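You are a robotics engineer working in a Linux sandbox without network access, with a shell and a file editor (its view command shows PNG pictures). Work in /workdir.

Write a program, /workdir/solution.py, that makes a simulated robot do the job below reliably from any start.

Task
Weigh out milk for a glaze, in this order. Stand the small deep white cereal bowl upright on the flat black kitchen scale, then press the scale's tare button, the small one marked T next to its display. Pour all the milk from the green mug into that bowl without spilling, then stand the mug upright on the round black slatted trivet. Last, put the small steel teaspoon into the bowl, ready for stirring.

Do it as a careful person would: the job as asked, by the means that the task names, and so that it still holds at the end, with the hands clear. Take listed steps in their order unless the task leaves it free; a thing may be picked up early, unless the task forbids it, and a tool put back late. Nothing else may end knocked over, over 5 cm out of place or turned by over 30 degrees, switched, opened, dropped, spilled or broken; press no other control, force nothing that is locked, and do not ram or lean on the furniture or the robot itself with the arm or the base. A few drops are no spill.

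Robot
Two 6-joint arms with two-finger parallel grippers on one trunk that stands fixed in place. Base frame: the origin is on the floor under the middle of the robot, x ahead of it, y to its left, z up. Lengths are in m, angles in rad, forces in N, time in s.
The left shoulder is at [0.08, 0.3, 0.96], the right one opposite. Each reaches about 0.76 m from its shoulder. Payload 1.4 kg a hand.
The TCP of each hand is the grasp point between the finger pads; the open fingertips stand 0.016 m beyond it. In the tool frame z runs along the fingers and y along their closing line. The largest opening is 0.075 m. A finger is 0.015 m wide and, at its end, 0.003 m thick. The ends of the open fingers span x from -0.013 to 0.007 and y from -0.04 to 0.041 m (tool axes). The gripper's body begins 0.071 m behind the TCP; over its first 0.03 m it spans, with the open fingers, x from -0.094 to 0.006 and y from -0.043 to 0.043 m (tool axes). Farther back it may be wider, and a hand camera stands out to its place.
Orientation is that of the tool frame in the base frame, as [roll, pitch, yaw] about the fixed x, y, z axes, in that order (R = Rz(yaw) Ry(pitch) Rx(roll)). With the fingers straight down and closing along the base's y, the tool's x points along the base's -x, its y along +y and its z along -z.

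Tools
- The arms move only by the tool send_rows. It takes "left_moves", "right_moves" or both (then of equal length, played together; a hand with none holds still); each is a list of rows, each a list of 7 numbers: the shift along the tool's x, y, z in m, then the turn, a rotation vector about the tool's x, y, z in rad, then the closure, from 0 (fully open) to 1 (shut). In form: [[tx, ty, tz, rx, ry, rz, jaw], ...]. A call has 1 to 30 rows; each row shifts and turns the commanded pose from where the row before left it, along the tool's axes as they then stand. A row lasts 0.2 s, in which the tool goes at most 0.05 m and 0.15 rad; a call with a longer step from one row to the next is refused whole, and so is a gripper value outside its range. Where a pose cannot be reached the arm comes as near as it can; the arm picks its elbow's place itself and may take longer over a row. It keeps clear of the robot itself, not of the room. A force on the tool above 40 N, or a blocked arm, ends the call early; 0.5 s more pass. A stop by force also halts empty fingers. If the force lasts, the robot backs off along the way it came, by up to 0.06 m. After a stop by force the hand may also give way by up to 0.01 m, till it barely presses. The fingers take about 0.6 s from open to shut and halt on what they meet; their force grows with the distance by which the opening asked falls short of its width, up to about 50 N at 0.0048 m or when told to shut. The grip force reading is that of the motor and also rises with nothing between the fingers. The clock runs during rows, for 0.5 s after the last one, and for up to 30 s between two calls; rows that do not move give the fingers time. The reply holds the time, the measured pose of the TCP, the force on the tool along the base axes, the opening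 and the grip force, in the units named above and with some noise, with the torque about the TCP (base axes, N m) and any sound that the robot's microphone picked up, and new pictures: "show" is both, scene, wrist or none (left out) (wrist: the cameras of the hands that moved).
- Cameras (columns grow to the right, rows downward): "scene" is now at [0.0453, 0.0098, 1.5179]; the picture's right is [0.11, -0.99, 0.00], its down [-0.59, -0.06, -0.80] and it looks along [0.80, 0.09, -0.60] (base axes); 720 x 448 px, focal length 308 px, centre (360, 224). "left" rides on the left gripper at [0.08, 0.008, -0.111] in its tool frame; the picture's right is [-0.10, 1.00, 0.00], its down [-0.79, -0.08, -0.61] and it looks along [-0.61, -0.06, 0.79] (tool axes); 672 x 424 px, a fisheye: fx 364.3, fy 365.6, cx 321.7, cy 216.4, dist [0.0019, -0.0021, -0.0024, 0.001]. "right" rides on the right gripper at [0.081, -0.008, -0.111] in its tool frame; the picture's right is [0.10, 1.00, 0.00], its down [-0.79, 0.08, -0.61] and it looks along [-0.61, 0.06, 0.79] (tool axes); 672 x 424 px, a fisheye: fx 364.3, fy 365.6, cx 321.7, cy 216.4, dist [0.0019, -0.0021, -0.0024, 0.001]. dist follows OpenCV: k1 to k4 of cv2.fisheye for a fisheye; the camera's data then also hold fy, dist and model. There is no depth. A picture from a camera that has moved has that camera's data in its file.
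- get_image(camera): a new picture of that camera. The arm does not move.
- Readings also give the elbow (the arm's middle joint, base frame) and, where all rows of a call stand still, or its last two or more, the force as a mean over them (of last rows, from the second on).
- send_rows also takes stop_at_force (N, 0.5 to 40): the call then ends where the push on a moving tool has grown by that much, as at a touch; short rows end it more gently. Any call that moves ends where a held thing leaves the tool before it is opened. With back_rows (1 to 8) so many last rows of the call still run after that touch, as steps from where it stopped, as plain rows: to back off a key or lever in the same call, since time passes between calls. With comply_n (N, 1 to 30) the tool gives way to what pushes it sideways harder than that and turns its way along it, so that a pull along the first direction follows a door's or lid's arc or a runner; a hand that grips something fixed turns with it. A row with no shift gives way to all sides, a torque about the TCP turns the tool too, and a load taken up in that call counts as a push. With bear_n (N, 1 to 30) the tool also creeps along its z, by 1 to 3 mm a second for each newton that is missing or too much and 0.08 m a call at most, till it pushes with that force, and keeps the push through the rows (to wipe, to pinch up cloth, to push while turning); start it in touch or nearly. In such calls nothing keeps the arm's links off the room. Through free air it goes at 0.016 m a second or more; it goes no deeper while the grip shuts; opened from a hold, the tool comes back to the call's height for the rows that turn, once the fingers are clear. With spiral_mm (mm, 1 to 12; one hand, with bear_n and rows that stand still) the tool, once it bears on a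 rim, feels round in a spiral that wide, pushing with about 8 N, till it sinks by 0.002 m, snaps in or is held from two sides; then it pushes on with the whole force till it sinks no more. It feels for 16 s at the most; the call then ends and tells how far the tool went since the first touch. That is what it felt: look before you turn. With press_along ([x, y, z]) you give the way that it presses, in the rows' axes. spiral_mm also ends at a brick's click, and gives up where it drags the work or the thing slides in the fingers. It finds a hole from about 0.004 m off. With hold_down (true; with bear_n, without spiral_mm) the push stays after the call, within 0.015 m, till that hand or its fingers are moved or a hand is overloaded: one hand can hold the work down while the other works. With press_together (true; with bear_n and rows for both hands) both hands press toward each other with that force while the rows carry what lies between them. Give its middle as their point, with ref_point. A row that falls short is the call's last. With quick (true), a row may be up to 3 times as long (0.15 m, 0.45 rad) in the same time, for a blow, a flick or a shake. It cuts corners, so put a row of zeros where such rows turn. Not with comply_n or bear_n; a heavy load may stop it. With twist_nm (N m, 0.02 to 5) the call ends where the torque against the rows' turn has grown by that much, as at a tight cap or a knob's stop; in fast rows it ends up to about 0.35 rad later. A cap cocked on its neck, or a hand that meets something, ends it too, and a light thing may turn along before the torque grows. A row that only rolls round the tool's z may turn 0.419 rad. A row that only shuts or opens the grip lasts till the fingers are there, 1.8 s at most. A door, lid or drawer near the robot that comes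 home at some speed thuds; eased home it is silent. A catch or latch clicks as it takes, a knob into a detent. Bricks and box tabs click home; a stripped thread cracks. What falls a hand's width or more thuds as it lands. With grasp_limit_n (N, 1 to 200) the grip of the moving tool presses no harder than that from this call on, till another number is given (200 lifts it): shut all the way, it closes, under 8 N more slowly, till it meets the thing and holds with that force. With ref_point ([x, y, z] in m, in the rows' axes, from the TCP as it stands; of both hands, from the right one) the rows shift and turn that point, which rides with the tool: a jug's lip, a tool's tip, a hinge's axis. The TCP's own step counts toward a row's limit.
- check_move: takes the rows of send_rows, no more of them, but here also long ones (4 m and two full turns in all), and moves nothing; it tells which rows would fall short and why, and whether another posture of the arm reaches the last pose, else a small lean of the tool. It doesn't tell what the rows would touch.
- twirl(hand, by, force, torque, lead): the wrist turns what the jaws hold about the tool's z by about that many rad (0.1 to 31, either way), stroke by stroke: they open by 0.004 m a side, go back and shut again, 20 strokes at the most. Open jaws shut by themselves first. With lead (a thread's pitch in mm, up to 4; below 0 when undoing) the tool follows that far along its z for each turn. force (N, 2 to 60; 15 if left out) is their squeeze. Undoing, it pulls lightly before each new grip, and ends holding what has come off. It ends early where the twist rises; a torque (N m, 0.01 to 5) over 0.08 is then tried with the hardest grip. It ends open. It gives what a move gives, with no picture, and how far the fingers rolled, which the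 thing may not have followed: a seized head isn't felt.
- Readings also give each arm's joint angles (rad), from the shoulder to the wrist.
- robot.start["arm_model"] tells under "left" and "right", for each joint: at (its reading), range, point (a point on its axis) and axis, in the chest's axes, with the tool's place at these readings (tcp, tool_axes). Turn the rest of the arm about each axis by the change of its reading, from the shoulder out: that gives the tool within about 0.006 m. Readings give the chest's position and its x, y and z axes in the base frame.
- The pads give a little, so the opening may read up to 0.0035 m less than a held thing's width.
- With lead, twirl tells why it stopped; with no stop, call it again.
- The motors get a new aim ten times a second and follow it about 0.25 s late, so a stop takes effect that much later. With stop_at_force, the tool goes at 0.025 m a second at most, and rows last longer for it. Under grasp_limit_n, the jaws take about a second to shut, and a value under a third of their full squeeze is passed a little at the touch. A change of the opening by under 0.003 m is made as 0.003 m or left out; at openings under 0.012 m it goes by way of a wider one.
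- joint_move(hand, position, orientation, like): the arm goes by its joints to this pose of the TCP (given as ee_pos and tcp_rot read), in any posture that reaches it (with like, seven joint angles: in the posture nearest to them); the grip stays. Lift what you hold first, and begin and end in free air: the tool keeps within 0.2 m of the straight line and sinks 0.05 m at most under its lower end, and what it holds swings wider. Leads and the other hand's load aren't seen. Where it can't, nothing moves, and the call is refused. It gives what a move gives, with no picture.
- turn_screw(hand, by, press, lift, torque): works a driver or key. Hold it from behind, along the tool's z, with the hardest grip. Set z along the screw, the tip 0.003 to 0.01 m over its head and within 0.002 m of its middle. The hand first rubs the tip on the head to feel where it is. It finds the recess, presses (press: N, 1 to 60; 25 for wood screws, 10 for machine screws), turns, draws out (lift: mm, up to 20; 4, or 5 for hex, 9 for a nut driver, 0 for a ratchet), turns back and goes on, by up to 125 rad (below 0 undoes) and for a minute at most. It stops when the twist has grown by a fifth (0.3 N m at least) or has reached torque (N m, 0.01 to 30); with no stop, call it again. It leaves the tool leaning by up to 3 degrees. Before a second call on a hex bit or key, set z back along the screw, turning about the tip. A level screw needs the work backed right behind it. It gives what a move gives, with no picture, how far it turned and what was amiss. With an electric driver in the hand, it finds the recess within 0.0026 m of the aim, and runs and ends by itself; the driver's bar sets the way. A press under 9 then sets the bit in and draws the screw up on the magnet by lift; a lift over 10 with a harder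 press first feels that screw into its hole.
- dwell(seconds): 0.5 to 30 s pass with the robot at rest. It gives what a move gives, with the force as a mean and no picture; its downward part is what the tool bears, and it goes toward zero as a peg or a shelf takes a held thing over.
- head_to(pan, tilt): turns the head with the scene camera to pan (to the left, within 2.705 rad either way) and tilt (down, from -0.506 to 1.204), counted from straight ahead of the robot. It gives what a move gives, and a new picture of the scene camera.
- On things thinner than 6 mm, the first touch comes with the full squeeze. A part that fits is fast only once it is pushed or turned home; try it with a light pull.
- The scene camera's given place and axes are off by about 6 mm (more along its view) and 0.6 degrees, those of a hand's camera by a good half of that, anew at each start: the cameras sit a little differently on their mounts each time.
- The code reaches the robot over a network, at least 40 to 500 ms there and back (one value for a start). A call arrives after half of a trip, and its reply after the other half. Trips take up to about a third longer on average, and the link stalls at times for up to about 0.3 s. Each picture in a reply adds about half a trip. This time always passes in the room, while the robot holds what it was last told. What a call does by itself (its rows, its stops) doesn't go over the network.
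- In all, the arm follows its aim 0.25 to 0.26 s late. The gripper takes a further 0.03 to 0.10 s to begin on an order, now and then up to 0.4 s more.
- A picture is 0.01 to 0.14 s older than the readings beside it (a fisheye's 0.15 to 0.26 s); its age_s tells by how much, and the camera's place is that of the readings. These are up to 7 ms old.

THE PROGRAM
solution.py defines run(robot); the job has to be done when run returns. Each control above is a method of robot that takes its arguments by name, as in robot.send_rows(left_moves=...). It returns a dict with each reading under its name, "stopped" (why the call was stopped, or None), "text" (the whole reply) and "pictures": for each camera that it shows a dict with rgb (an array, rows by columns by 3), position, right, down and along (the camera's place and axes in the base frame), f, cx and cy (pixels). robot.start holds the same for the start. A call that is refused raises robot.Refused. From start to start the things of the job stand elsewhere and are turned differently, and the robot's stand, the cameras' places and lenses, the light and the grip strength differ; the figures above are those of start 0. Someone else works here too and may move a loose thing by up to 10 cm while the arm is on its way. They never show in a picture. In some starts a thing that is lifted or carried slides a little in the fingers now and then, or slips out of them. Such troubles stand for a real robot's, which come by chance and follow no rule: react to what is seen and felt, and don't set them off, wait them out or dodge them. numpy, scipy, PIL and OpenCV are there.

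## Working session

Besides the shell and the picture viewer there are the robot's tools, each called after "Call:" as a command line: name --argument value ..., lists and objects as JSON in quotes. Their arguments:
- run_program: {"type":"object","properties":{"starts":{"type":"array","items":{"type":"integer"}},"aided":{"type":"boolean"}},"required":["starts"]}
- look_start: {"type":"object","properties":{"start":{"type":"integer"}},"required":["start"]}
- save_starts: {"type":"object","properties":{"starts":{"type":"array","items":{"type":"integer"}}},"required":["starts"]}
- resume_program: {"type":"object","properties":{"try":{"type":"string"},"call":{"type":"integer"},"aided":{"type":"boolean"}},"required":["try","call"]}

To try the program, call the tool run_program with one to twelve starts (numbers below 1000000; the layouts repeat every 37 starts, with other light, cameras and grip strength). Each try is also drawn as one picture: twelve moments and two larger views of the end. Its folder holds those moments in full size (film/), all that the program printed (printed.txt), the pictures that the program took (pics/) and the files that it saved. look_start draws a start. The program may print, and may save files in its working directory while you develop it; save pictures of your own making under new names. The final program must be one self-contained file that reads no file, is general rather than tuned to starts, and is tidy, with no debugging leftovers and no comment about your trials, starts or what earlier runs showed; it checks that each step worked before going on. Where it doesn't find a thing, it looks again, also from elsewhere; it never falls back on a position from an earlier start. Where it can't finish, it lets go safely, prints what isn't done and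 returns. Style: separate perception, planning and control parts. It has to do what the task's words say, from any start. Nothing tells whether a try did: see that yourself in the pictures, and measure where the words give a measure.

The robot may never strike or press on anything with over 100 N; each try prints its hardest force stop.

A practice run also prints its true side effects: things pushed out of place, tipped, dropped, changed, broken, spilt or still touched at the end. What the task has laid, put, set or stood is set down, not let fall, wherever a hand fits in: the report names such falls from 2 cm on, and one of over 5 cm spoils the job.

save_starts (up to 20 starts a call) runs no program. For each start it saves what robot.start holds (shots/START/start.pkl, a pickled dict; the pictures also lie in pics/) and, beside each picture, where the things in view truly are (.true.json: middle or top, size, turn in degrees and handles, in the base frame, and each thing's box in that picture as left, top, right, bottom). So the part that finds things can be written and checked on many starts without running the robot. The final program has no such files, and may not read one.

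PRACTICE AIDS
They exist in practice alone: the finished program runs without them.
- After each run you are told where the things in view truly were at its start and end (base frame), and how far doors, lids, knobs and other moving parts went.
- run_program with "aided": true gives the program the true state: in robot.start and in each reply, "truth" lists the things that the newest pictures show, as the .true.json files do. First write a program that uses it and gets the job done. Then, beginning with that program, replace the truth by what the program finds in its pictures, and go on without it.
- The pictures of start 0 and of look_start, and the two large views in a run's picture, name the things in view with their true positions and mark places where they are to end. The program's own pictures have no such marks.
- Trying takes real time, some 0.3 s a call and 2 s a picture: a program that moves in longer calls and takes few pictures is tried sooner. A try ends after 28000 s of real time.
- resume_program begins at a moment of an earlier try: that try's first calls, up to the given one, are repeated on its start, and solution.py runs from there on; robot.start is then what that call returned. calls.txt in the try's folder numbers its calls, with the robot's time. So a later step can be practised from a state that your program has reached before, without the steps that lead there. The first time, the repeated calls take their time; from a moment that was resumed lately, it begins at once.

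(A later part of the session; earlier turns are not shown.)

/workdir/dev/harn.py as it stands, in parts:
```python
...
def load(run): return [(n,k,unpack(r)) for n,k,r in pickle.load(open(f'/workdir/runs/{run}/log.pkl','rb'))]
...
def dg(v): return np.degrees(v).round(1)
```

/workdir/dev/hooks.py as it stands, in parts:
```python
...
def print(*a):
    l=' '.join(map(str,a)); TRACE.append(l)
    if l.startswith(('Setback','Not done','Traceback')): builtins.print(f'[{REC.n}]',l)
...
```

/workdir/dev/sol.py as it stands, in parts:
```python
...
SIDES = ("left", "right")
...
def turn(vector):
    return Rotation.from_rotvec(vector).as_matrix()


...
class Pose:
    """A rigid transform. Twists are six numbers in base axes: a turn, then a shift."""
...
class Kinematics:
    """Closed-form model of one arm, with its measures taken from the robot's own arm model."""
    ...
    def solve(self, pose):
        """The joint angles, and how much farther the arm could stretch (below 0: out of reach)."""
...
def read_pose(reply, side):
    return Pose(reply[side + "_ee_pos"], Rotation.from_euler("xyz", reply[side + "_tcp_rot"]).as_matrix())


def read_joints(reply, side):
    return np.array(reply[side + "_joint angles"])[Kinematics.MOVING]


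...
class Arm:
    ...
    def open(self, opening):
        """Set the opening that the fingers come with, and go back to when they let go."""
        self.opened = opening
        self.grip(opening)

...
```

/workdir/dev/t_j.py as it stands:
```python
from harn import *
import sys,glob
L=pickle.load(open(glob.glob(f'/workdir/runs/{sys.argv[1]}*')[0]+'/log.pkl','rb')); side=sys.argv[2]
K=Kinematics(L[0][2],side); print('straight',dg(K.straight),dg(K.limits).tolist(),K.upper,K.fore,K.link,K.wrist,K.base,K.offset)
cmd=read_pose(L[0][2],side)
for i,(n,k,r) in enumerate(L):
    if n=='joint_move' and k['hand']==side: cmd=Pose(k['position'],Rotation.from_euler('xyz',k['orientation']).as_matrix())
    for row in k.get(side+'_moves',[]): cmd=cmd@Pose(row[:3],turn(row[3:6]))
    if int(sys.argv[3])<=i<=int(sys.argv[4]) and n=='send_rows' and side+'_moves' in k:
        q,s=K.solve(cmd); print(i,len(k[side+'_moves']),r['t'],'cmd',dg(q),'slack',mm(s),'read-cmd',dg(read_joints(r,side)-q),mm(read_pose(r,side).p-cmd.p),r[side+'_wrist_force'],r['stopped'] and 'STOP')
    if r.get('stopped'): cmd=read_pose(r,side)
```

```bash
cd /workdir; grep -v "stops so far" runs/048_start71/trace.txt | sed 's/| scale.*mug/| mug/; s/trivet \[.*//' | cut -c1-170 | sed -n '/pour_milk/,/stand_mug/p' | head -190
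```

```text
[ 64   117] ===== pour_milk
[ 64   117] survey bowl mug
[ 65   118]  scene {'scale': 0.73, 'trivet': 0.95, 'bowl': 0.94, 'mug': 0.89} | mug [-0.3, -12.0] 160.5 
[ 65   118] take_mug
[ 65   118]  find_handle right
[ 65   118]   view right mug 45 30 -75
[ 68   125]    right {'scale': 0.95, 'trivet': 0.8, 'mug': 0.86} hand [2.4, -14.0, -15.3] 5.5 | mug [2.5, -6.6] 160.5 
[ 68   125]   view right mug 45 -30 75
[ 73   137]    right {'trivet': 0.84, 'mug': 0.79} hand [1.0, -0.1, -3.7] 0.3 | mug [2.7, -6.6] 160.5 
[ 73   137]   handle_yaw 12.3 max 9.0 at 16.0 (0.0s)
[ 73   137]   handle_yaw 12.3 max 9.0 at 16.0 (0.0s)
[ 73   137]  turn_mug right
[ 73   137]   plan_mug_turn pitch 13.0 at [-42.5, -15.9, 94.3] turn -20.0 move [-85.4, 28.8, 0.0] (0.8s)
[ 73   137]   reach_for right mug [-42.5, -15.9, 94.3] 0.045
[ 79   147]    right {'mug': 1.0} hand [-0.2, -0.5, -0.4] 0.1 | mug [3.0, -6.3] 0.3 
[ 83   152]    right {'mug': 1.0} hand [-0.2, -1.1, -0.3] 0.1 | mug [3.4, -6.0] 0.3 
[ 90   163]    -> pitch 13.0 off [-5.1, 0.3, -0.4] 1.4
      #92> right hand out of reach, approached as far as the arm can: row 1 (row 1: the arm is stretched; short by 0.0 m and 0.052 rad)
[ 93   170]   lag right [-2.5, -3.3, -11.1] [-0.3, -1.8, 7.3, -7.4, -0.2, 0.2] lead [0.1, -0.5, 0.6, -0.2, 0.4, 0.3]
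[ 93   170]  find_handle right
[ 93   170]   view right mug 45 30 -75
[ 94   171]    lag right [-1.2, -3.1, -18.0] [-0.3, -2.7, 10.3, -9.3, -0.2, 0.3] lead [0.1, 1.0, -0.7, 0.7, 0.3, 0.3]
[ 95   176]    lag right [-4.2, -0.1, -11.3] [-0.3, -4.6, 12.6, -10.5, -1.2, 0.5] lead [-0.2, -0.8, 0.6, 0.5, -0.3, -0.3]
[ 97   177]    right {'scale': 0.91, 'trivet': 1.0, 'bowl': 1.0, 'mug': 0.75} hand [-1.0, -0.6, -1.6] 0.1 | mug [2.7, -6.0] -8.7 
[ 97   177]   view right mug 45 -30 75
[101   187]    right {'trivet': 0.82, 'mug': 0.75} hand [1.3, -0.1, -0.9] 0.1 | mug [2.9, -5.6] -8.7 
[101   187]   handle_yaw None max 8.1 at 26.0 (0.0s)
[101   187]   view right mug 55 0 0
[102   192]    lag right [-5.4, -1.7, -5.8] [-0.3, -7.1, 15.3, -11.3, -1.0, 0.0] lead [-0.2, -0.8, -0.7, 0.5, -0.3, -0.3]
[104   194]    right {'scale': 1.0, 'bowl': 1.0, 'mug': 0.86} hand [-0.6, 0.2, -0.2] 0.3 | mug [3.3, -5.5] -8.7 
[104   194]   handle_yaw 23.3 max 8.1 at 26.0 (0.0s)
[104   194]   handle_yaw 23.3 max 8.1 at 26.0 (0.0s)
[104   194]  turn_mug right
[104   194]   plan_mug_turn pitch 13.0 at [-15.2, 42.8, 94.3] turn 10.0 move [-85.5, 28.6, 0.0] (0.9s)
[104   194]   reach_for right mug [-15.2, 42.8, 94.3] 0.045
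[111   204]    right {'mug': 1.0} hand [-0.4, -0.4, 0.5] 0.1 | mug [3.3, -5.5] 2.3 
[112   206]    lag right [-3.5, 7.6, 7.9] [0.5, -3.2, 7.6, -8.3, -0.8, 0.2] lead [-0.1, 1.3, -1.1, 0.9, -0.2, -0.2]
[118   213]    right {'mug': 0.5} hand [-0.6, -1.9, -0.2] 0.1 | mug [-6.9, -5.3] 8.3 
[119   215]    lag right [-0.1, 2.6, 13.0] [0.2, -4.4, 10.1, -10.5, -0.6, -0.3] lead [-0.4, 1.5, -1.3, 1.0, 0.1, -0.5]
[125   224]    -> pitch 13.0 off [-7.1, -0.1, 0.8] 4.3
[128   230]   lag right [-0.3, -3.3, -9.3] [-0.3, -0.9, 5.9, -7.4, -0.1, 0.3] lead [0.0, -0.5, 0.4, -0.3, 0.5, 0.4]
[128   230]  find_handle right
[128   230]   view right mug 45 30 -75
[132   237]    right {'scale': 0.97, 'trivet': 0.97, 'bowl': 1.0, 'mug': 0.89} hand [-0.3, 0.1, -0.6] 0.2 | mug [2.7, -5.1] -8.7 
[132   237]   view right mug 45 -30 75
[136   247]    right {'trivet': 1.0, 'mug': 0.82} hand [0.2, -0.1, 0.5] 0.1 | mug [2.9, -4.7] -8.7 
[136   247]   handle_yaw 33.2 max 12.0 at 34.0 (0.0s)
[136   247]   handle_yaw 33.2 max 12.0 at 34.0 (0.0s)
[136   247]  turn_mug right
[136   247]   plan_mug_turn pitch 13.0 at [-4.1, 42.8, 94.3] turn 0.0 move [-85.2, 29.6, 0.0] (0.9s)
[136   247]   reach_for right mug [-4.1, 42.8, 94.3] 0.045
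[140   255]    right {'mug': 1.0} hand [-0.7, 1.3, 1.0] 0.0 | mug [3.0, -4.9] 1.2 
[147   264]    right {'mug': 1.0} hand [0.0, -0.9, -0.0] 0.1 | mug [3.0, -4.8] 1.2 
[154   275]    -> pitch 13.0 off [-4.0, -1.9, 1.5] 3.8
[155   277]   grip 0.0 -> 4.6
[156   279]   lag right [3.5, -1.5, 7.6] [-0.2, -3.3, 9.2, -11.0, -0.0, -0.6] lead [-0.1, 1.9, -1.6, 1.3, 0.1, -0.3]
      #157> stopped in row 5 (right hand): the held thing left the tool; the commanded pose is now the measured one
Setback: send_rows was stopped: stopped in row 5 (right hand): the held thing left the tool; the commanded pose is now the measured one.
[157   281] recover
[158   282]  withdraw left
[163   291]  lag right [-4.6, -1.7, -19.8] [-0.0, 0.2, 0.9, 2.6, -0.0, 0.5] lead [-0.0, 0.1, -0.2, 0.0, -0.0, -0.0]
[164   292]  withdraw right
[165   295]   lag right [-5.1, -2.4, -33.3] [-0.1, 1.4, 0.4, 3.9, 0.1, 0.7] lead [0.2, -0.8, 0.6, -0.5, 0.3, 0.3]
[166   300]   lag right [-0.1, 2.0, 13.6] [2.8, 4.1, -7.2, 6.7, 3.9, 0.6] lead [-0.2, -0.8, 0.6, 0.5, -0.3, -0.3]
[168   302]  survey
[169   303]   scene {'scale': 0.76, 'trivet': 0.94, 'bowl': 0.95, 'mug': 0.18} | mug [14.3, 2.7] 3.2 
[169   303]   locate mug True [781.9, -116.8, 880.0] 33.2 0.83 | mug [3.3, -4.3] 3.2 
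[169   303] ===== pour_milk
[169   303] survey bowl mug
[170   305]  scene {'scale': 0.76, 'trivet': 0.94, 'bowl': 0.97, 'mug': 0.88} | mug [3.2, -4.3] 3.2 
[170   305] take_mug
[170   305]  find_handle right
[170   305]   view right mug 45 30 -75
[173   312]    right {'scale': 0.97, 'trivet': 0.93, 'bowl': 1.0, 'mug': 0.86} hand [0.1, -1.7, 0.7] 0.2 | mug [3.2, -4.3] 3.2 
[173   312]   view right mug 45 -30 75
[177   322]    right {'trivet': 1.0, 'mug': 0.81} hand [-0.0, 0.0, 0.2] 0.1 | mug [3.3, -4.3] 3.2 
[177   322]   handle_yaw 31.9 max 12.0 at 32.0 (0.0s)
[177   322]   handle_yaw 31.9 max 12.0 at 32.0 (0.0s)
[177   322]  turn_mug right
[177   322]   plan_mug_turn pitch 17.0 at [-30.4, -20.1, 94.4] turn 50.0 move [-60.8, 36.2, 0.0] (0.9s)
[177   322]   reach_for right mug [-30.4, -20.1, 94.4] 0.045
[182   331]    right {'mug': 1.0} hand [-0.9, 0.9, 0.3] 0.1 | mug [3.3, -4.4] 1.9 
[188   339]    right {'mug': 1.0} hand [-0.2, -0.6, -0.5] 0.1 | mug [3.5, -4.3] 1.9 
[193   347]    -> pitch 17.0 off [0.5, 1.4, 3.6] 1.0
[194   349]   grip 0.0 -> 7.0
[199   361]  find_handle right
[199   361]   view right mug 45 30 -75
[200   365]    lag right [-2.0, -2.9, 17.1] [-0.3, -1.1, -1.2, 0.7, -0.2, -0.3] lead [0.2, -0.8, -0.7, 0.5, 0.3, -0.3]
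[203   368]    right {'scale': 1.0, 'trivet': 0.82, 'bowl': 1.0, 'mug': 0.86} hand [-0.1, -1.8, -0.5] 0.2 | mug [2.8, -4.2] -1.1 
[203   368]   view right mug 45 -30 75
[207   378]    right {'trivet': 0.91, 'mug': 0.81} hand [-0.1, -0.2, -0.6] 0.1 | mug [3.1, -3.7] -1.1 
[207   378]   handle_yaw None max 8.0 at 74.0 (0.0s)
[207   378]   view right mug 55 0 0
[210   384]    right {'scale': 0.93, 'bowl': 1.0, 'mug': 0.87} hand [0.0, 0.3, -0.6] 0.3 | mug [3.2, -3.7] -1.1 
[210   384]   handle_yaw 84.0 max 19.2 at 84.0 (0.0s)
[210   384]   handle_yaw 84.0 max 19.2 at 84.0 (0.0s)
[210   384]  turn_mug right
[210   384]   plan_mug_turn pitch 28.0 at [-35.0, 8.6, 94.3] turn 80.0 move [-142.0, 32.7, 0.0] (0.6s)
[210   384]   reach_for right mug [-35.0, 8.6, 94.3] 0.045
[214   390]    right {'mug': 0.98} hand [-0.1, -0.7, 0.3] 0.1 | mug [3.4, -3.6] 1.0 
[218   395]    right {'scale': 0.78, 'mug': 0.96} hand [-0.7, 0.4, -0.1] 0.0 | mug [3.6, -3.5] 1.0 
[221   400]    -> pitch 28.0 off [3.4, -0.2, 1.0] 0.6
[222   402]   grip 0.0 -> 8.1
[227   416]  find_handle right
[227   416]   view right mug 45 30 -75
[231   422]    right {'trivet': 0.95, 'bowl': 1.0, 'mug': 0.35} hand [0.2, -0.8, -0.8] 0.1 | mug [-4.9, 3.9] -8.0 
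[231   422]    locate mug True [594.4, -57.4, 880.0] 164.0 0.85 | mug [1.6, -3.7] -8.0 
[231   422]   view right mug 45 -30 75
[235   432]    right {'trivet': 0.62, 'bowl': 1.0, 'mug': 0.85} hand [0.5, -0.3, -0.3] 0.4 | mug [1.6, -3.8] -8.0 
[235   432]   handle_yaw 172.4 max 15.7 at 176.0 (0.0s)
[235   432]   handle_yaw 172.4 max 15.7 at 176.0 (0.0s)
[235   432]  reach_for right mug [57.0, 0.0, 51.0] 0.045
[240   440]   right {'mug': 0.98} hand [0.1, -0.2, 0.2] 0.0 | mug [1.6, -3.8] 0.4 
[244   445]   right {'mug': 1.0} hand [0.4, 0.5, 0.0] 0.0 | mug [1.7, -3.7] 0.4 
[247   450]   -> pitch 27.0 off [-0.7, -0.1, 0.3] 0.3
[249   452]  locate mug True [599.2, -57.8, 880.0] 172.4 1.00 | mug [2.4, -4.8] 1.4 
[249   452]  lift right mug 3.7
[250   454]   grip 0.0 -> 12.4
[251   457]   true (1, 0.91)
[251   457]   -> opening 12.4 weight 3.7
[251   457] ===== pour_milk
[253   458] right {'mug': 0.96} hand [0.0, -0.0, 0.0] 0.0 | mug* [5.3, -5.1, 0.8] tilt 0.4 
[254   458] scene {'scale': 0.72, 'trivet': 0.85, 'bowl': 0.98} | mug* [5.3, -5.0, 0.8] tilt 0.4 
[254   458] Pour margin 9.6 short 0.0 lip -80.0 ways [90.0, 120.0] (0.1s)
[258   467] right {'mug': 1.0} hand [0.0, 0.0, 0.0] 0.0 | mug* [6.2, -3.5, 1.0] tilt 1.3 
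[259   467] scene {'scale': 0.73, 'bowl': 0.95} | mug* [6.2, -3.5, 1.0] tilt 1.3 
[262   472] right {'mug': 1.0, 'scale': 0.94} hand [-0.9, -0.4, -3.1] 0.3 | mug* [6.0, -4.5, -1.3] tilt 22.7 
[263   472] scene {'scale': 0.79, 'bowl': 0.94} | mug* [6.0, -4.5, -1.3] tilt 22.7 
[266   478] right {'mug': 0.96, 'scale': 1.0} hand [-0.1, 0.6, -0.8] 0.2 | mug* [2.1, -5.2, 0.2] tilt 44.7 
[267   478] scene {'scale': 0.73, 'trivet': 0.64, 'bowl': 1.0} | mug* [2.1, -5.2, 0.2] tilt 44.7 
      #268> stopped in row 21 (right hand): the arm was blocked; the commanded pose is now the measured one
Setback: send_rows was stopped: stopped in row 21 (right hand): the arm was blocked; the commanded pose is now the measured one.
[268   485] recover
[269   486]  withdraw left
[274   495]  lag right [1.5, 0.9, -15.1] [-0.0, 1.0, 0.4, 0.1, -0.1, 0.1] lead [0.0, 0.8, 0.3, -0.5, 0.0, 0.0]
[275   496]  survey
[276   497]   scene {'mug': 0.85, 'scale': 0.71, 'trivet': 0.76, 'bowl': 0.91} | mug* [-0.6, -6.7, 2.3] tilt 113.0 
[276   497] ===== pour_milk
[278   499] right {'mug': 1.0, 'scale': 1.0, 'bowl': 0.88} hand [2.3, -0.0, -0.6] 0.2 | mug* [4.5, -3.3, 2.0] tilt 112.9 
[279   499] scene {'mug': 0.75, 'scale': 0.67, 'trivet': 0.76, 'bowl': 0.97} | mug* [3.4, -5.0, 1.1] tilt 113.4 
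[279   499] Pour margin 11.0 short 0.0 lip -70.0 ways [105.0, 120.0] (0.1s)
[284   512] right {'mug': 0.96} hand [0.0, 0.0, 0.0] 0.0 | mug* [6.4, -2.6, 0.6] tilt 0.6 
[285   512] scene {'mug': 0.86, 'scale': 0.71, 'bowl': 0.94} | mug* [5.4, -3.7, 0.4] tilt 0.6 
[286   516] lag right [-0.3, -1.6, -9.1] [-0.2, 0.3, 0.7, 0.2, -0.3, 0.2] lead [0.2, -0.8, 0.6, -0.5, 0.3, -0.3]
[288   518] right {'mug': 0.96, 'scale': 0.84} hand [-1.3, -0.3, -3.2] 0.3 | mug* [3.3, -3.9, -0.7] tilt 21.8 
[289   518] scene {'scale': 0.73, 'bowl': 0.94} | mug* [3.3, -3.9, -0.7] tilt 21.8 
[292   523] right {'mug': 0.98, 'scale': 1.0} hand [0.5, 0.3, 0.7] 0.1 | mug* [2.5, -4.2, -0.4] tilt 45.8 
[293   523] scene {'scale': 0.69, 'trivet': 0.68, 'bowl': 1.0} | mug* [2.5, -4.2, -0.4] tilt 45.8 
[294   528] lag right [1.5, 2.2, -9.2] [-0.0, -0.1, 0.8, 1.0, -0.3, 0.2] lead [-0.2, 0.8, -0.6, -0.5, -0.3, -0.3]
[297   533] right {'mug': 0.98, 'bowl': 0.92} hand [0.0, 0.2, 0.2] 0.0 | mug* [3.7, -6.4, 1.8] tilt 114.4 
[298   539] plan_set_down pitch 27.1 lean 0.0 slide 2.0 (0.0s)
[301   547] view left scale 68 0 0 [0.0, -0.086, 0.018]
[304   552]  left {'scale': 1.0, 'trivet': 0.71, 'bowl': 1.0} hand [0.3, -0.5, -1.0] 0.2 | mug* [3.6, -1.3, -0.5] tilt 0.3 
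[304   552] display_width 0.78 (0.0s)
[306   556] ===== stand_mug
```

```bash
cd /workdir/dev; cat > t_str.py <<'E'
from harn import *
import sys,glob
for f in sorted(glob.glob('/workdir/runs/04[3-8]*/log.pkl')):
  L=pickle.load(open(f,'rb'))
  for side in SIDES:
    if 'arm_model' not in L[0][2] or L[0][2].get('t',0)>1: continue
    K=Kinematics(L[0][2],side); cmd=read_pose(L[0][2],side); out=[]
    for i,(n,k,r) in enumerate(L):
        if n=='joint_move' and k['hand']==side: cmd=Pose(k['position'],Rotation.from_euler('xyz',k['orientation']).as_matrix())
        for row in k.get(side+'_moves',[]): cmd=cmd@Pose(row[:3],turn(row[3:6]))
        if n=='send_rows' and side+'_moves' in k:
            q,s=K.solve(cmd)
            if s<.009: out.append('%d:%.0f/%.0f(p%.0f%+.0f)%s'%(i,dg(q[2]),dg(read_joints(r,side)[2]),dg(q[1:4].sum())-90,dg(read_joints(r,side)[1:4].sum()-q[1:4].sum()),'S' if r['stopped'] else 'R' if 'out of reach' in r['text'] else ''))
        if r.get('stopped'): cmd=read_pose(r,side)
    if out: print(f.split('/')[3],side,*out[:26])
E
OMP_NUM_THREADS=1 python t_str.py
```

```text
043_start41 left 140:33/34(p90-1) 141:33/33(p89+0) 142:35/36(p89+0) 148:34/33(p44+1) 149:29/28(p29+1) 150:29/29(p30+0)
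043_start41 right 72:34/35(p25+2) 73:35/33(p29-1) 74:35/33(p29-1) 76:31/32(p31-1)
043_start42 left 120:29/33(p35+1) 121:29/32(p37+0) 124:34/35(p38+0) 125:33/33(p35+2)
043_start43 left 135:34/34(p86-0) 137:34/33(p86-0) 138:34/35(p85+0) 139:33/33(p86-1) 140:31/31(p87-0) 141:32/33(p87+0) 142:31/31(p86+0) 143:32/34(p86+0) 145:34/34(p88-2) 150:30/28(p34+2) 151:29/30(p32+1) 152:29/29(p34+1)
043_start43 right 78:31/32(p37-1)
043_start46 left 31:35/36(p61+0) 112:35/36(p88-1) 113:35/35(p90-0) 114:35/34(p87+1) 116:34/34(p89-0) 118:34/34(p88+1) 119:35/36(p89+0) 124:29/28(p33+1) 125:29/31(p35-0)
043_start73 left 25:32/34(p29+6) 153:29/28(p77-1) 155:29/29(p77-0) 156:29/29(p77-0) 157:31/32(p78+1) 158:29/31(p77+0) 159:29/30(p77-0) 160:29/29(p79-0) 161:30/30(p76+1) 162:34/33(p76+1) 163:34/33(p78-1) 164:32/33(p78-1) 165:32/31(p78-1) 166:29/28(p77+1) 167:29/28(p40+1) 168:29/28(p23+1) 169:29/29(p24+0) 172:29/28(p24+0)
043_start73 right 83:34/34(p63-1)
045_start47 left 31:29/28(p69-2) 129:29/30(p43+1) 130:29/31(p45-0)
045_start48 left 12:29/28(p65-0) 41:29/29(p65-0) 174:32/30(p49+0) 175:29/28(p40+1) 176:29/30(p42+1)
045_start48 right 99:34/35(p21-1) 100:34/33(p22-1) 101:34/33(p22-1) 102:34/33(p22-1) 103:34/34(p22-2) 104:33/32(p17+3)
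045_start49 left 8:29/30(p48-0) 221:30/31(p29+1) 222:29/28(p23-0) 223:29/29(p25+0)
045_start49 right 75:29/29(p65+0) 77:35/36(p61-0) 78:33/33(p58+0) 79:34/35(p60+0) 91:34/36(p68-1)
045_start50 left 141:35/36(p90-1) 150:29/27(p30+1) 151:29/30(p32+0) 156:34/36(p31+1)
045_start50 right 78:29/27(p74+1)
045_start52 left 25:32/34(p51+6) 146:33/33(p48+1) 147:29/28(p37+1) 148:29/30(p39+0) 151:34/33(p40+0) 152:35/33(p38+1)
045_start52 right 74:29/28(p71+0) 75:32/30(p71+1)
045_start53 left 8:29/31(p61-0) 166:30/29(p33+1) 167:29/31(p30+1) 168:29/27(p31+0) 172:35/35(p31+0)
045_start53 right 92:32/35(p57-2) 93:32/35(p59-1) 94:32/33(p59-1) 95:29/30(p66+0) 96:29/31(p66-1)
045_start54 left 24:29/28(p65-1) 48:35/34(p64-0) 212:29/28(p87-0) 213:30/29(p86+1) 214:30/29(p85-0) 215:30/30(p87-1) 216:34/32(p86+1) 217:32/31(p86-0) 218:33/32(p88-2) 219:33/32(p88-1) 221:33/33(p56+1) 222:29/28(p45-0) 223:29/31(p47-0) 228:34/35(p45+1)
045_start54 right 76:29/31(p55-0) 77:31/32(p55-1) 78:30/32(p53+1) 93:29/31(p35-1)
045_start55 left 150:30/30(p82-0) 152:30/28(p82-0) 153:29/31(p82-0) 154:29/30(p84+0) 155:29/29(p81+1) 156:31/34(p84+0) 157:29/30(p83-0) 158:34/35(p82+0) 159:34/36(p83-0) 160:33/34(p83+0) 165:29/29(p30+2) 166:29/31(p31+1)
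045_start55 right 67:35/36(p21+4) 68:35/36(p26+3)
046_start57 left 8:29/30(p56+0) 162:29/28(p35+1) 163:29/29(p37+0)
046_start58 left 32:34/36(p62+1) 166:33/34(p89-1) 172:29/30(p36+1) 173:29/31(p36-0)
046_start58 right 65:33/33(p28-1) 66:34/34(p28-1) 67:33/34(p28-0) 68:33/33(p26+1) 69:34/33(p27+0) 70:34/34(p27+1) 71:34/32(p27+0) 72:34/33(p27+0) 73:33/33(p22+5) 87:29/30(p55-1) 106:29/32(p37-1)
046_start59 left 29:34/36(p58+5) 33:30/31(p63-1) 146:29/30(p38+1) 147:29/31(p40-0)
046_start59 right 59:29/30(p66-0) 60:29/28(p65+0) 63:35/34(p58+0) 75:29/25(p68+0) 76:29/26(p68+0)
046_start60 left 217:31/32(p87-0) 218:31/32(p88-1) 225:29/29(p34+1) 226:29/29(p36-0) 230:35/34(p35+0)
046_start60 right 59:29/30(p47-0) 80:29/32(p58-1)
046_start61 left 136:31/30(p29+1) 137:29/29(p22+1) 138:29/28(p23+0)
046_start62 right 76:34/32(p79+0) 78:29/31(p76-0) 79:28/28(p76+0) 80:30/28(p75+1) 81:31/29(p76+1) 83:31/32(p74-0) 84:29/30(p73+1) 85:29/29(p73+1) 86:29/30(p73+1) 87:29/28(p73+2) 88:30/32(p71+4)
046_start63 left 154:29/30(p40+2) 155:29/30(p41+0)
046_start63 right 71:31/31(p18-1) 72:31/31(p18-1) 73:31/32(p18-1) 74:31/31(p18-2) 75:30/31(p14+3) 76:34/36(p22+1) 80:35/36(p28-1)
046_start64 left 49:35/36(p63+1) 139:29/39(p41+33)S 161:35/34(p87+0) 162:33/34(p88-1) 163:33/33(p89-0) 164:33/33(p88+0) 168:29/29(p41+1) 169:29/30(p42-0)
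046_start65 left 121:30/31(p82-0) 128:29/29(p30+3) 129:30/32(p32-0) 132:34/33(p32+1) 133:33/32(p28+1) 134:33/34(p32+0)
046_start66 left 115:30/33(p85-1) 116:30/32(p85-1) 119:35/35(p82-0) 127:29/26(p35+1) 128:29/28(p36-0)
047_start47 left 136:29/30(p43-0) 137:30/31(p45+0) 141:34/36(p45-0) 142:34/35(p45-0)
047_start49 left 8:29/30(p48-0) 169:31/31(p28+0) 170:29/27(p23-1) 171:29/30(p25+0) 174:29/30(p24+1) 175:28/28(p25-0)
047_start49 right 75:29/28(p60-1)
047_start57 left 8:29/30(p56+0) 35:29/30(p62-0) 125:29/29(p42+1) 126:30/30(p44-0)
048_start44 left 14:29/30(p61+0) 145:29/38(p37+20)S
048_start49 left 9:29/31(p48-0) 174:31/31(p28+1) 175:29/29(p24+1) 176:29/30(p25+1)
048_start49 right 73:34/33(p62-0) 91:31/32(p70+0)
048_start62 left 27:29/32(p56-2) 28:28/31(p57+0) 29:28/33(p55+4)S 30:33/32(p59-1) 32:30/31(p63+0) 52:29/30(p56-2) 54:34/34(p61+0) 74:29/32(p56-2) 75:29/32(p57+6)S 76:32/31(p63-2)
048_start68 left 176:29/31(p45+1) 177:29/28(p47+0)
048_start68 right 72:33/34(p39-0)
048_start70 left 182:30/30(p84-0) 185:30/32(p84+0) 186:32/32(p84+0) 187:30/30(p83-0) 188:31/29(p85-0) 189:30/30(p84-0) 190:31/30(p85+1) 191:31/32(p84+0) 192:35/36(p83+0) 193:33/35(p85-1) 194:33/34(p85-1) 197:29/29(p30+2) 198:29/28(p30-0)
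048_start70 right 88:29/29(p56-0) 89:35/35(p56-1) 110:29/28(p50-1)
048_start71 left 330:33/34(p84+1) 331:32/34(p85-0) 332:30/30(p85-1) 333:31/32(p87-1) 334:30/28(p85+1) 335:32/33(p85+1) 340:29/32(p31+0) 341:29/31(p32-0)
048_start71 right 81:35/37(p15-1) 84:29/29(p14-1) 85:30/30(p16-3) 86:31/30(p15-3) 87:31/32(p16-3) 88:29/30(p15-2) 89:29/29(p15-2) 90:29/30(p15-3) 91:29/29(p15-3) 92:29/29(p15-3)R 119:29/40(p12-6) 120:28/40(p12-6) 121:28/39(p12-6) 122:28/39(p12-6) 123:28/38(p12-6) 124:28/38(p12-6) 125:28/39(p12-6) 126:28/39(p12-4) 127:28/39(p12-5) 148:29/40(p12-5) 149:28/39(p12-5) 150:28/39(p12-5) 151:28/39(p12-5) 152:28/39(p12-5) 153:28/39(p12-5) 154:28/38(p12-6)
048_start72 left 14:34/34(p55-0) 149:29/31(p34+1) 150:29/33(p36+1)
048_start74 left 174:29/30(p29+1) 175:29/30(p31+0) 179:30/30(p30+0)
048_start74 right 72:29/30(p48-1) 93:29/30(p54-0) 125:28/30(p15+10) 137:28/30(p26+7)
```

```bash
cd /workdir/dev; OMP_NUM_THREADS=1 python t_j.py 048_start71 right 74 100; python - <<'E'
import pickle
L=pickle.load(open('/workdir/runs/048_start71/log.pkl','rb'))
r=L[92][2]; print({k:v for k,v in r.items() if k not in('pictures','truth','text')}); print(r['text'][:700]); print(L[92][1])
print(L[93][2]['text'][:400])
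E
```

```text
straight 13.8 [[-148.0, 173.0], [-88.0, 118.0], [2.0, 175.0], [-88.0, 88.0], [2.0, 178.0], [-118.0, 118.0]] 0.2639932196098983 0.2521852691970726 0.07402585000000003 [-0.04406367  0.         -0.16623782] [ 0.0599 -0.3     0.96  ] 0.020000000000000004
74 2 139.5 cmd [ 26.4  42.7  67.   12.8 125.   95.2] slack 54.6 read-cmd [-0.3  0.6  0.3 -0.3 -0.4 -0.3] [ 1.3 -1.2 -7.8] [5.3, 2.6, 0.3] None
75 13 142.9 cmd [ 25.3  54.8  51.5  -2.4 131.7   8.7] slack 27.7 read-cmd [ 0.2 -0.8  0.4  0.3 -0.3 -0.1] [-2.5  3.   5.4] [-4.3, -0.7, 0.6] None
76 3 144.4 cmd [ 24.9  54.8  52.6  -2.2 131.7   9.4] slack 29.4 read-cmd [ 0.2 -0.7  0.6 -0.5 -0.3 -0.1] [-1.5  3.5  4.9] [-9.3, -5.1, -1.0] None
77 3 145.8 cmd [ 24.8  54.6  51.4  -1.  131.6   8.9] slack 27.6 read-cmd [ 0.3 -0.6  0.9 -0.3 -0.2  0.2] [-2.   3.2  1.2] [-10.8, -5.4, -2.9] None
80 6 149.7 cmd [ 22.8  65.   35.4   3.8 129.    7.8] slack 9.1 read-cmd [ 0.3 -1.2  1.7 -1.4  0.4  0.2] [-1.5  1.7  6.8] [-15.4, -6.3, -2.0] None
81 3 151.0 cmd [ 22.8  65.3  35.2   4.1 128.8   7.9] slack 9.0 read-cmd [ 0.2 -1.5  1.6 -1.   0.1  0.1] [-1.8  1.6  8.1] [-7.4, -2.4, -0.8] None
84 5 154.7 cmd [ 22.4  69.2  28.6   6.5 128.6   7.7] slack 4.3 read-cmd [ 0.3 -1.1  0.8 -0.8  0.   0.3] [-1.1  4.1 10.5] [-15.1, -5.9, -0.9] None
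85 3 156.1 cmd [ 22.3  69.3  29.9   6.4 129.4   7.7] slack 5.1 read-cmd [ 0.3 -1.1 -0.3 -1.4 -0.3  0.4] [ 1.5  6.4 20.6] [-12.1, -5.4, 0.0] None
86 3 157.5 cmd [ 22.3  67.9  30.6   6.7 129.4   7.6] slack 5.6 read-cmd [ 0.3 -0.2 -0.4 -2.1 -0.3  0.4] [ 3.   6.9 12.3] [13.9, 4.9, 1.5] None
87 3 158.9 cmd [ 22.2  68.   30.8   6.8 129.3   7.6] slack 5.7 read-cmd [ 0.3 -0.9  1.  -3.1 -0.2  0.4] [ 2.5  6.3 13.6] [5.7, 3.0, 0.9] None
88 3 160.3 cmd [ 22.3  69.1  29.3   6.8 129.3   7.6] slack 4.7 read-cmd [ 0.3 -1.7  1.1 -1.4 -0.2  0.4] [-0.3  4.6 16. ] [-8.4, -3.2, -0.1] None
89 2 161.7 cmd [ 22.3  69.1  29.3   6.8 129.3   7.6] slack 4.7 read-cmd [ 0.3 -1.2  0.1 -1.  -0.3  0.4] [ 0.6  5.2 16.9] [-0.9, 0.6, 1.1] None
90 2 163.1 cmd [ 22.3  69.1  29.3   6.8 129.3   7.6] slack 4.7 read-cmd [ 0.3 -1.   0.3 -2.5 -0.4  0.4] [ 2.5  5.9 17.1] [7.5, 3.8, 2.6] None
91 2 164.8 cmd [ 22.3  69.1  29.3   6.8 129.3   7.6] slack 4.7 read-cmd [ 0.3 -1.1 -0.5 -1.   0.   0.4] [ 1.   4.1 19.7] [-7.2, -3.6, 1.0] None
92 2 167.0 cmd [ 22.3  69.1  29.3   6.8 129.3   7.6] slack 4.7 read-cmd [ 0.4 -1.1 -0.7 -1.4  0.   0.4] [ 1.4  5.7 24.2] [-1.9, -2.2, 0.5] None
93 9 169.6 cmd [ 25.4  53.5  52.6  -2.  132.    9.3] slack 29.4 read-cmd [-0.4 -1.3  6.7 -7.2 -0.6 -0.1] [ -1.2  -3.3 -13.3] [11.1, 4.1, 0.0] None
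94 3 171.0 cmd [ 25.4  55.6  41.1   8.5 131.9   9.3] slack 14.6 read-cmd [ -0.4  -3.7  11.  -10.   -0.6  -0. ] [ -2.  -4. -10.] [-2.0, -2.1, -1.5] None
95 21 176.1 cmd [   7.6   50.5   43.5   36.7   60.3 -103. ] slack 17.3 read-cmd [ -0.2  -3.8  12.  -11.   -0.9   0.8] [ -1.4   0.9 -13.6] [9.7, 1.2, 0.2] None
98 30 184.8 cmd [ 25.9  42.3  66.8  13.6 123.6  90. ] slack 54.2 read-cmd [-0.3 -1.1  6.5 -7.6 -0.5 -0.3] [ -0.9  -2.8 -12.6] [2.9, 0.5, -0.2] None
99 2 185.9 cmd [ 26.4  42.1  67.4  13.  125.3  95.4] slack 55.5 read-cmd [-0.4 -1.   6.2 -7.6 -0.7 -0.5] [ -0.2  -3.2 -12.1] [4.0, 1.4, -1.6] None
{'stopped': None, 't': 167.0, 'left_ee_pos': [0.2987, 0.4027, 1.0538], 'left_tcp_rot': [-3.126, 0.447, -2.763], 'left_wrist_force': [0.9, 0.0, 0.4], 'left_mean force': [0.58, -0.05, 0.05], 'left_moment': [0.03, -0.03, -0.03], 'left_opening': 0.0748, 'left_finger_force': 0.0, 'left_joint angles': [-0.421, -0.25, 0.0, 1.763, 1.182, 1.538, -0.037], 'left_elbow': [0.0191, 0.2821, 1.2159], 'right_ee_pos': [0.7522, -0.1201, 1.0052], 'right_tcp_rot': [3.101, 1.409, 2.799], 'right_wrist_force': [-1.9, -2.2, 0.5], 'right_mean force': [-1.21, -0.82, -0.16], 'right_moment': [0.03, -0.01, -0.01], 'right_opening': 0.0454, 'right_finger_force': 0.0, 'right_joint angles': [0.396, 1.187, 0.0, 0.499, 0.094, 2.257, 0.14], 'right_elbow': [0.3041, -0.1981, 1.059], 'right hand out of reach, approached as far as the arm can': 'row 1 (row 1: the arm is stretched; short by 0.0 m and 0.052 rad)', "right joints allow a turn about the tool's z of": [1.92, -0.175], 'chest position': [-0.0001, 0.0, 0.96], 'chest axes': [[1.0, 0.0, 0.0], [0.0, 1.0, 0.0], [0.0, 0.0, 1.0]], 'head pan, tilt': [0.051, 0.782]}
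t: 167.0
left_ee_pos: [0.2987, 0.4027, 1.0538]
left_tcp_rot: [-3.126, 0.447, -2.763]
left_wrist_force: [0.9, 0.0, 0.4]
left_mean force: [0.58, -0.05, 0.05]
left_moment: [0.03, -0.03, -0.03]
left_opening: 0.0748
left_finger_force: 0.0
left_joint angles: [-0.421, -0.25, 0.0, 1.763, 1.182, 1.538, -0.037]
left_elbow: [0.0191, 0.2821, 1.2159]
right_ee_pos: [0.7522, -0.1201, 1.0052]
right_tcp_rot: [3.101, 1.409, 2.799]
right_wrist_force: [-1.9, -2.2, 0.5]
right_mean force: [-1.21, -0.82, -0.16]
right_moment: [0.03, -0.01, -0.01]
right_opening: 0.0454
right_finger_force: 0.0
right_joint angles: [0.396, 1.187, 0.0, 0.499, 0.094, 2.257, 0.14]
right_elbow: [0.3041, -0.1981, 1.059]
right hand out of re
{'right_moves': [[0.0, 0.0, 0.0, 0.0, 0.0, 0.0, 0.4], [0.0, 0.0, 0.0, 0.0, 0.0, 0.0, 0.4]], 'grasp_limit_n': 200}
t: 169.6
left_ee_pos: [0.2987, 0.4027, 1.0538]
left_tcp_rot: [-3.126, 0.447, -2.763]
left_wrist_force: [0.6, 0.1, 0.6]
left_moment: [-0.01, -0.01, -0.01]
left_opening: 0.0748
left_finger_force: 0.0
left_joint angles: [-0.421, -0.25, 0.0, 1.763, 1.182, 1.538, -0.037]
left_elbow: [0.0191, 0.2821, 1.2159]
right_ee_pos: [0.7093, -0.112, 1.0025]
right_tcp_rot: [3.025, 1.41, 2.726]
right_wrist_force: [1
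```

```bash
cd /workdir; grep -c "out of reach" runs/0[3-5]*/trace.txt | grep -v ":0"; grep -h "out of reach" runs/0[3-5]*/trace.txt | cut -c1-200 | head -20; cat runs/04[3-9]*/trace.txt | grep "^ *#[0-9]*>" | sed 's/^ *#[0-9]*> //; s/[0-9.]\+/N/g' | cut -c1-110 | sort | uniq -c | sort -rn | head -20; cd dev;  OMP_NUM_THREADS=1 python t_j.py 048_start71 right 255 296
```

```text
runs/030_start7/trace.txt:3
runs/046_start65/trace.txt:1
runs/048_start71/trace.txt:1
      #116> right hand out of reach, approached as far as the arm can: row 1 (row 1: the arm can't take that pose from this posture; short by 0.0 m and 0.052 rad)
      #148> right hand out of reach, approached as far as the arm can: row 1 (row 1: the arm can't take that pose from this posture; short by 0.0 m and 0.07 rad)
      #259> right hand out of reach, approached as far as the arm can: row 1 (row 1: the arm can't take that pose from this posture; short by 0.0 m and 0.07 rad)
      #110> right hand out of reach, approached as far as the arm can: row 1 (row 1: the arm can't take that pose from this posture; short by 0.0 m and 0.052 rad)
      #92> right hand out of reach, approached as far as the arm can: row 1 (row 1: the arm is stretched; short by 0.0 m and 0.052 rad)
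    169 stops so far: N, the hardest at N N
     67 stops so far: N
     35 heard: click
      4 stopped in row N (left hand): the held thing left the tool; the commanded pose is now the measured one
      4 stopped in row N (left hand): the force on the tool passed its limit at N N (the readings are from after the s
      1 stopped in row N (right hand): the held thing left the tool; the commanded pose is now the measured one
      1 stopped in row N (right hand): the arm was blocked; the commanded pose is now the measured one
      1 stopped (left hand): the force on the tool passed its limit at N N (the readings are from after the stop); the
      1 right hand out of reach, approached as far as the arm can: row N (row N: the arm is stretched; short by N m an
      1 right hand out of reach, approached as far as the arm can: row N (row N: the arm can't take that pose from thi
straight 13.8 [[-148.0, 173.0], [-88.0, 118.0], [2.0, 175.0], [-88.0, 88.0], [2.0, 178.0], [-118.0, 118.0]] 0.2639932196098983 0.2521852691970726 0.07402585000000003 [-0.04406367  0.         -0.16623782] [ 0.0599 -0.3     0.96  ] 0.020000000000000004
255 7 461.9 cmd [ 38.2  22.8  90.7   2.1 131.3  22.2] slack 111.8 read-cmd [ 0.1  0.6  1.1  4.8 -1.8  0.3] [-11.8  -3.4 -28.3] [0.5, 1.5, -3.1] None
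256 13 465.2 cmd [20.  47.1 59.5 -1.8 89.1 -3.5] slack 40.5 read-cmd [0.3 0.7 2.5 4.9 0.5 0.2] [-15.1  -4.  -46.4] [3.3, 0.9, -3.6] None
260 13 471.0 cmd [ 27.7  48.7  51.8   0.3 106.7 -20.9] slack 28.1 read-cmd [-0.2  1.   1.6  6.  -0.8  0.5] [ -9.   -5.2 -48. ] [3.8, 0.9, -1.3] None
264 13 476.7 cmd [ 33.   53.1  51.3 -12.6 118.1 -42.4] slack 27.5 read-cmd [-0.3  0.8  1.9  5.6 -0.9  0.8] [ -3.7  -2.8 -45. ] [5.3, 3.1, -1.7] None
268 21 484.6 cmd [  27.8   64.5   60.2  -67.1   79.1 -109.3] slack 41.7 read-cmd [0.4 0.8 2.5 9.2 0.4 1.2] [ 18.3  13.8 -64. ] [1.1, 0.4, -0.7] STOP
274 10 495.0 cmd [  28.2   63.8   61.5  -54.7   79.5 -108.2] slack 44.1 read-cmd [-0.  -0.3  1.1  0.1 -0.1  0. ] [-0.5 -0.2 -5.3] [6.9, 3.3, -3.6] None
280 30 507.0 cmd [19.  38.5 44.4 23.7 81.4 -6.8] slack 18.3 read-cmd [ 0.2  2.5  1.1  4.4  0.5 -0. ] [ -3.2  -0.1 -52.4] [9.8, 3.8, 1.0] None
281 1 508.0 cmd [19.  38.3 45.3 23.  81.4 -6.8] slack 19.3 read-cmd [ 0.2  2.4  0.9  4.5  0.5 -0. ] [ -3.6  -0.3 -49.3] [9.5, 3.6, 1.0] None
282 10 510.8 cmd [18.9 54.1 44.1  9.4 81.3 -7. ] slack 17.9 read-cmd [0.2 0.5 1.7 4.6 0.5 0. ] [-12.5  -2.7 -35.9] [-0.2, 0.2, -2.2] None
286 13 516.5 cmd [ 25.3  54.9  40.    3.   95.4 -24.7] slack 13.4 read-cmd [-0.3  2.5  1.   5.  -0.7  0.7] [ -3.4  -3.3 -59. ] [10.9, 3.9, -1.0] None
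290 9 521.5 cmd [ 29.9  56.7  49.8 -18.5 105.  -44.9] slack 25.3 read-cmd [-0.3  0.7  0.6  5.1 -0.6  0.5] [ -0.9  -2.8 -33.6] [0.4, -0.7, -0.5] None
294 16 528.0 cmd [  27.5   68.5   53.9  -67.8   78.1 -104.9] slack 31.3 read-cmd [ 0.1  0.3  2.3  4.9 -0.1  0.8] [ 12.1   9.1 -38.7] [-8.7, -3.2, -1.4] None
```

```bash
cd /workdir/dev; cat t_block2.py; cat t_stops.py; grep -c "blocked" ../runs/0[3-5]*/trace.txt | grep -v ":0"
```

```text
from harn import *
import sys,glob,os
out=[]
for f in sorted(glob.glob('/workdir/runs/0[123]*/log.pkl')):
    try: L=pickle.load(open(f,'rb'))
    except Exception as e: continue
    if L[0][2].get('t',0)>0 or 'arm_model' not in L[0][2]: continue
    known={'left':True,'right':True}; K={s:Kinematics(L[0][2],s) for s in SIDES}
    cmd={s:read_pose(L[0][2],s) for s in SIDES}; last=dict(cmd); t0=0; lastq={}
    for i,(n,k,r) in enumerate(L):
        if 'left_ee_pos' not in r: continue
        for side in SIDES:
            c0=cmd[side]; path=[c0]
            if n=='joint_move' and k['hand']==side: cmd[side]=Pose(k['position'],Rotation.from_euler('xyz',k['orientation']).as_matrix()); known[side]=True
            for row in k.get(side+'_moves',[]): cmd[side]=cmd[side]@Pose(row[:3],turn(row[3:6])); path.append(cmd[side])
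            P=read_pose(r,side)
            if n=='send_rows' and side+'_moves' in k and (known[side] or r.get('stopped')):
                q=K[side].solve(cmd[side])[0]; nr=len(path)-1
                out.append(dict(run=f.split('/')[-2],i=i,side=side,n=nr,extra=r['t']-t0-0.2*nr,lag0=norm(c0.p-last[side].p),lag=norm(cmd[side].p-P.p),rot=norm(cmd[side].twist_to(P)[:3]),dq=read_joints(r,side)-q,q=q,
                  steps=np.array([b.p-a.p for a,b in zip(path,path[1:])]),moved=P.p-last[side].p,stop=r.get('stopped') or '',known=known[side],F=r[side+'_wrist_force'],dq0=lastq[side]-K[side].solve(c0)[0] if lastq else 0))
            last[side]=P
        lastq={s:read_joints(r,s) for s in SIDES}
        t0=r['t']
        if r.get('stopped'): cmd={s:read_pose(r,s) for s in SIDES}; known={s:False for s in SIDES}
pickle.dump(out,open('/tmp/block2.pkl','wb'))
f=lambda d:print(d['run'],d['i'],d['side'][0],'n',d['n'],'extra %.1f lag0 %.0f lag %.0f rot %.1f'%(d['extra'],1e3*d['lag0'],1e3*d['lag'],dg(d['rot'])),dg(d['dq'])[1:5],'el',dg(d['q'][2]),'cmd',mm(d['steps'].sum(0)).astype(int),'last',mm(d['steps'][-1]).astype(int),'moved',mm(d['moved']).astype(int),d['stop'][11:18],'' if d['known'] else '?')
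for d in out:
    if 'blocked' in d['stop']: f(d)
print()
for d in sorted([d for d in out if not d['stop']],key=lambda d:-d['lag'])[:25]: f(d)
from harn import *
import glob,os
rows=[]
for d in sorted(glob.glob('/workdir/runs/0[2-9]*')):
    if not os.path.exists(d+'/log.pkl'): continue
    L=pickle.load(open(d+'/log.pkl','rb'))
    if 'arm_model' not in L[0][2] or L[0][2]['t']>0.1: continue
    for side in SIDES:
        K=Kinematics(L[0][2],side); cmd=read_pose(L[0][2],side); last=L[0][2]
        for i,(n,k,r) in enumerate(L):
            if n=='refused' or 't' not in r: continue
            if n=='joint_move' and k['hand']==side: cmd=Pose(k['position'],Rotation.from_euler('xyz',k['orientation']).as_matrix())
            mv=k.get(side+'_moves',[]); s0=K.solve(cmd)[1]
            for row in mv: cmd=cmd@Pose(row[:3],turn(row[3:6]))
            q,s=K.solve(cmd); qr=read_joints(r,side); still=not np.abs(np.array(mv).reshape(-1,7)[:,:6]).sum()
            if r.get('stopped'):
                if side in r['stopped'] and 'left the tool' not in r['stopped']: print(os.path.basename(d),side,i,n,len(mv),'slack',mm(s0),mm(s),dg(qr),r[side+'_opening'],r['stopped'][:75])
                cmd=read_pose(r,side)
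            else: rows.append((os.path.basename(d),side,i,s,still,norm(read_pose(r,side).p-read_pose(last,side).p),dg(qr-q),r[side+'_opening'],dg(q)))
            last=r
pickle.dump(rows,open('/tmp/st.pkl','wb'))
edges=[0,.0045,.006,.008,.011,.015,.02,.03,.05]
for a,b in zip(edges,edges[1:]):
    v=[r for r in rows if a<=r[3]<b and r[7]>.02]; st=np.array([r[5] for r in v if r[4]]); e=np.array([np.abs(r[6][1:3]).max() for r in v])
    print(a,len(v),'lag pct',np.percentile(e,[50,90,99,100]).round(1),'still',len(st),mm(np.percentile(st,[50,90,100])))
for r in rows:
    if r[3]<.011 and r[7]>.02 and (np.abs(r[6][1:3]).max()>2.6 or r[4] and r[5]>.005): print(r[0],r[1],r[2],mm(r[3]),r[4],mm(r[5]),r[6],r[8])
../runs/031_start7/trace.txt:2
../runs/033_start32/trace.txt:4
../runs/048_start71/trace.txt:2
```

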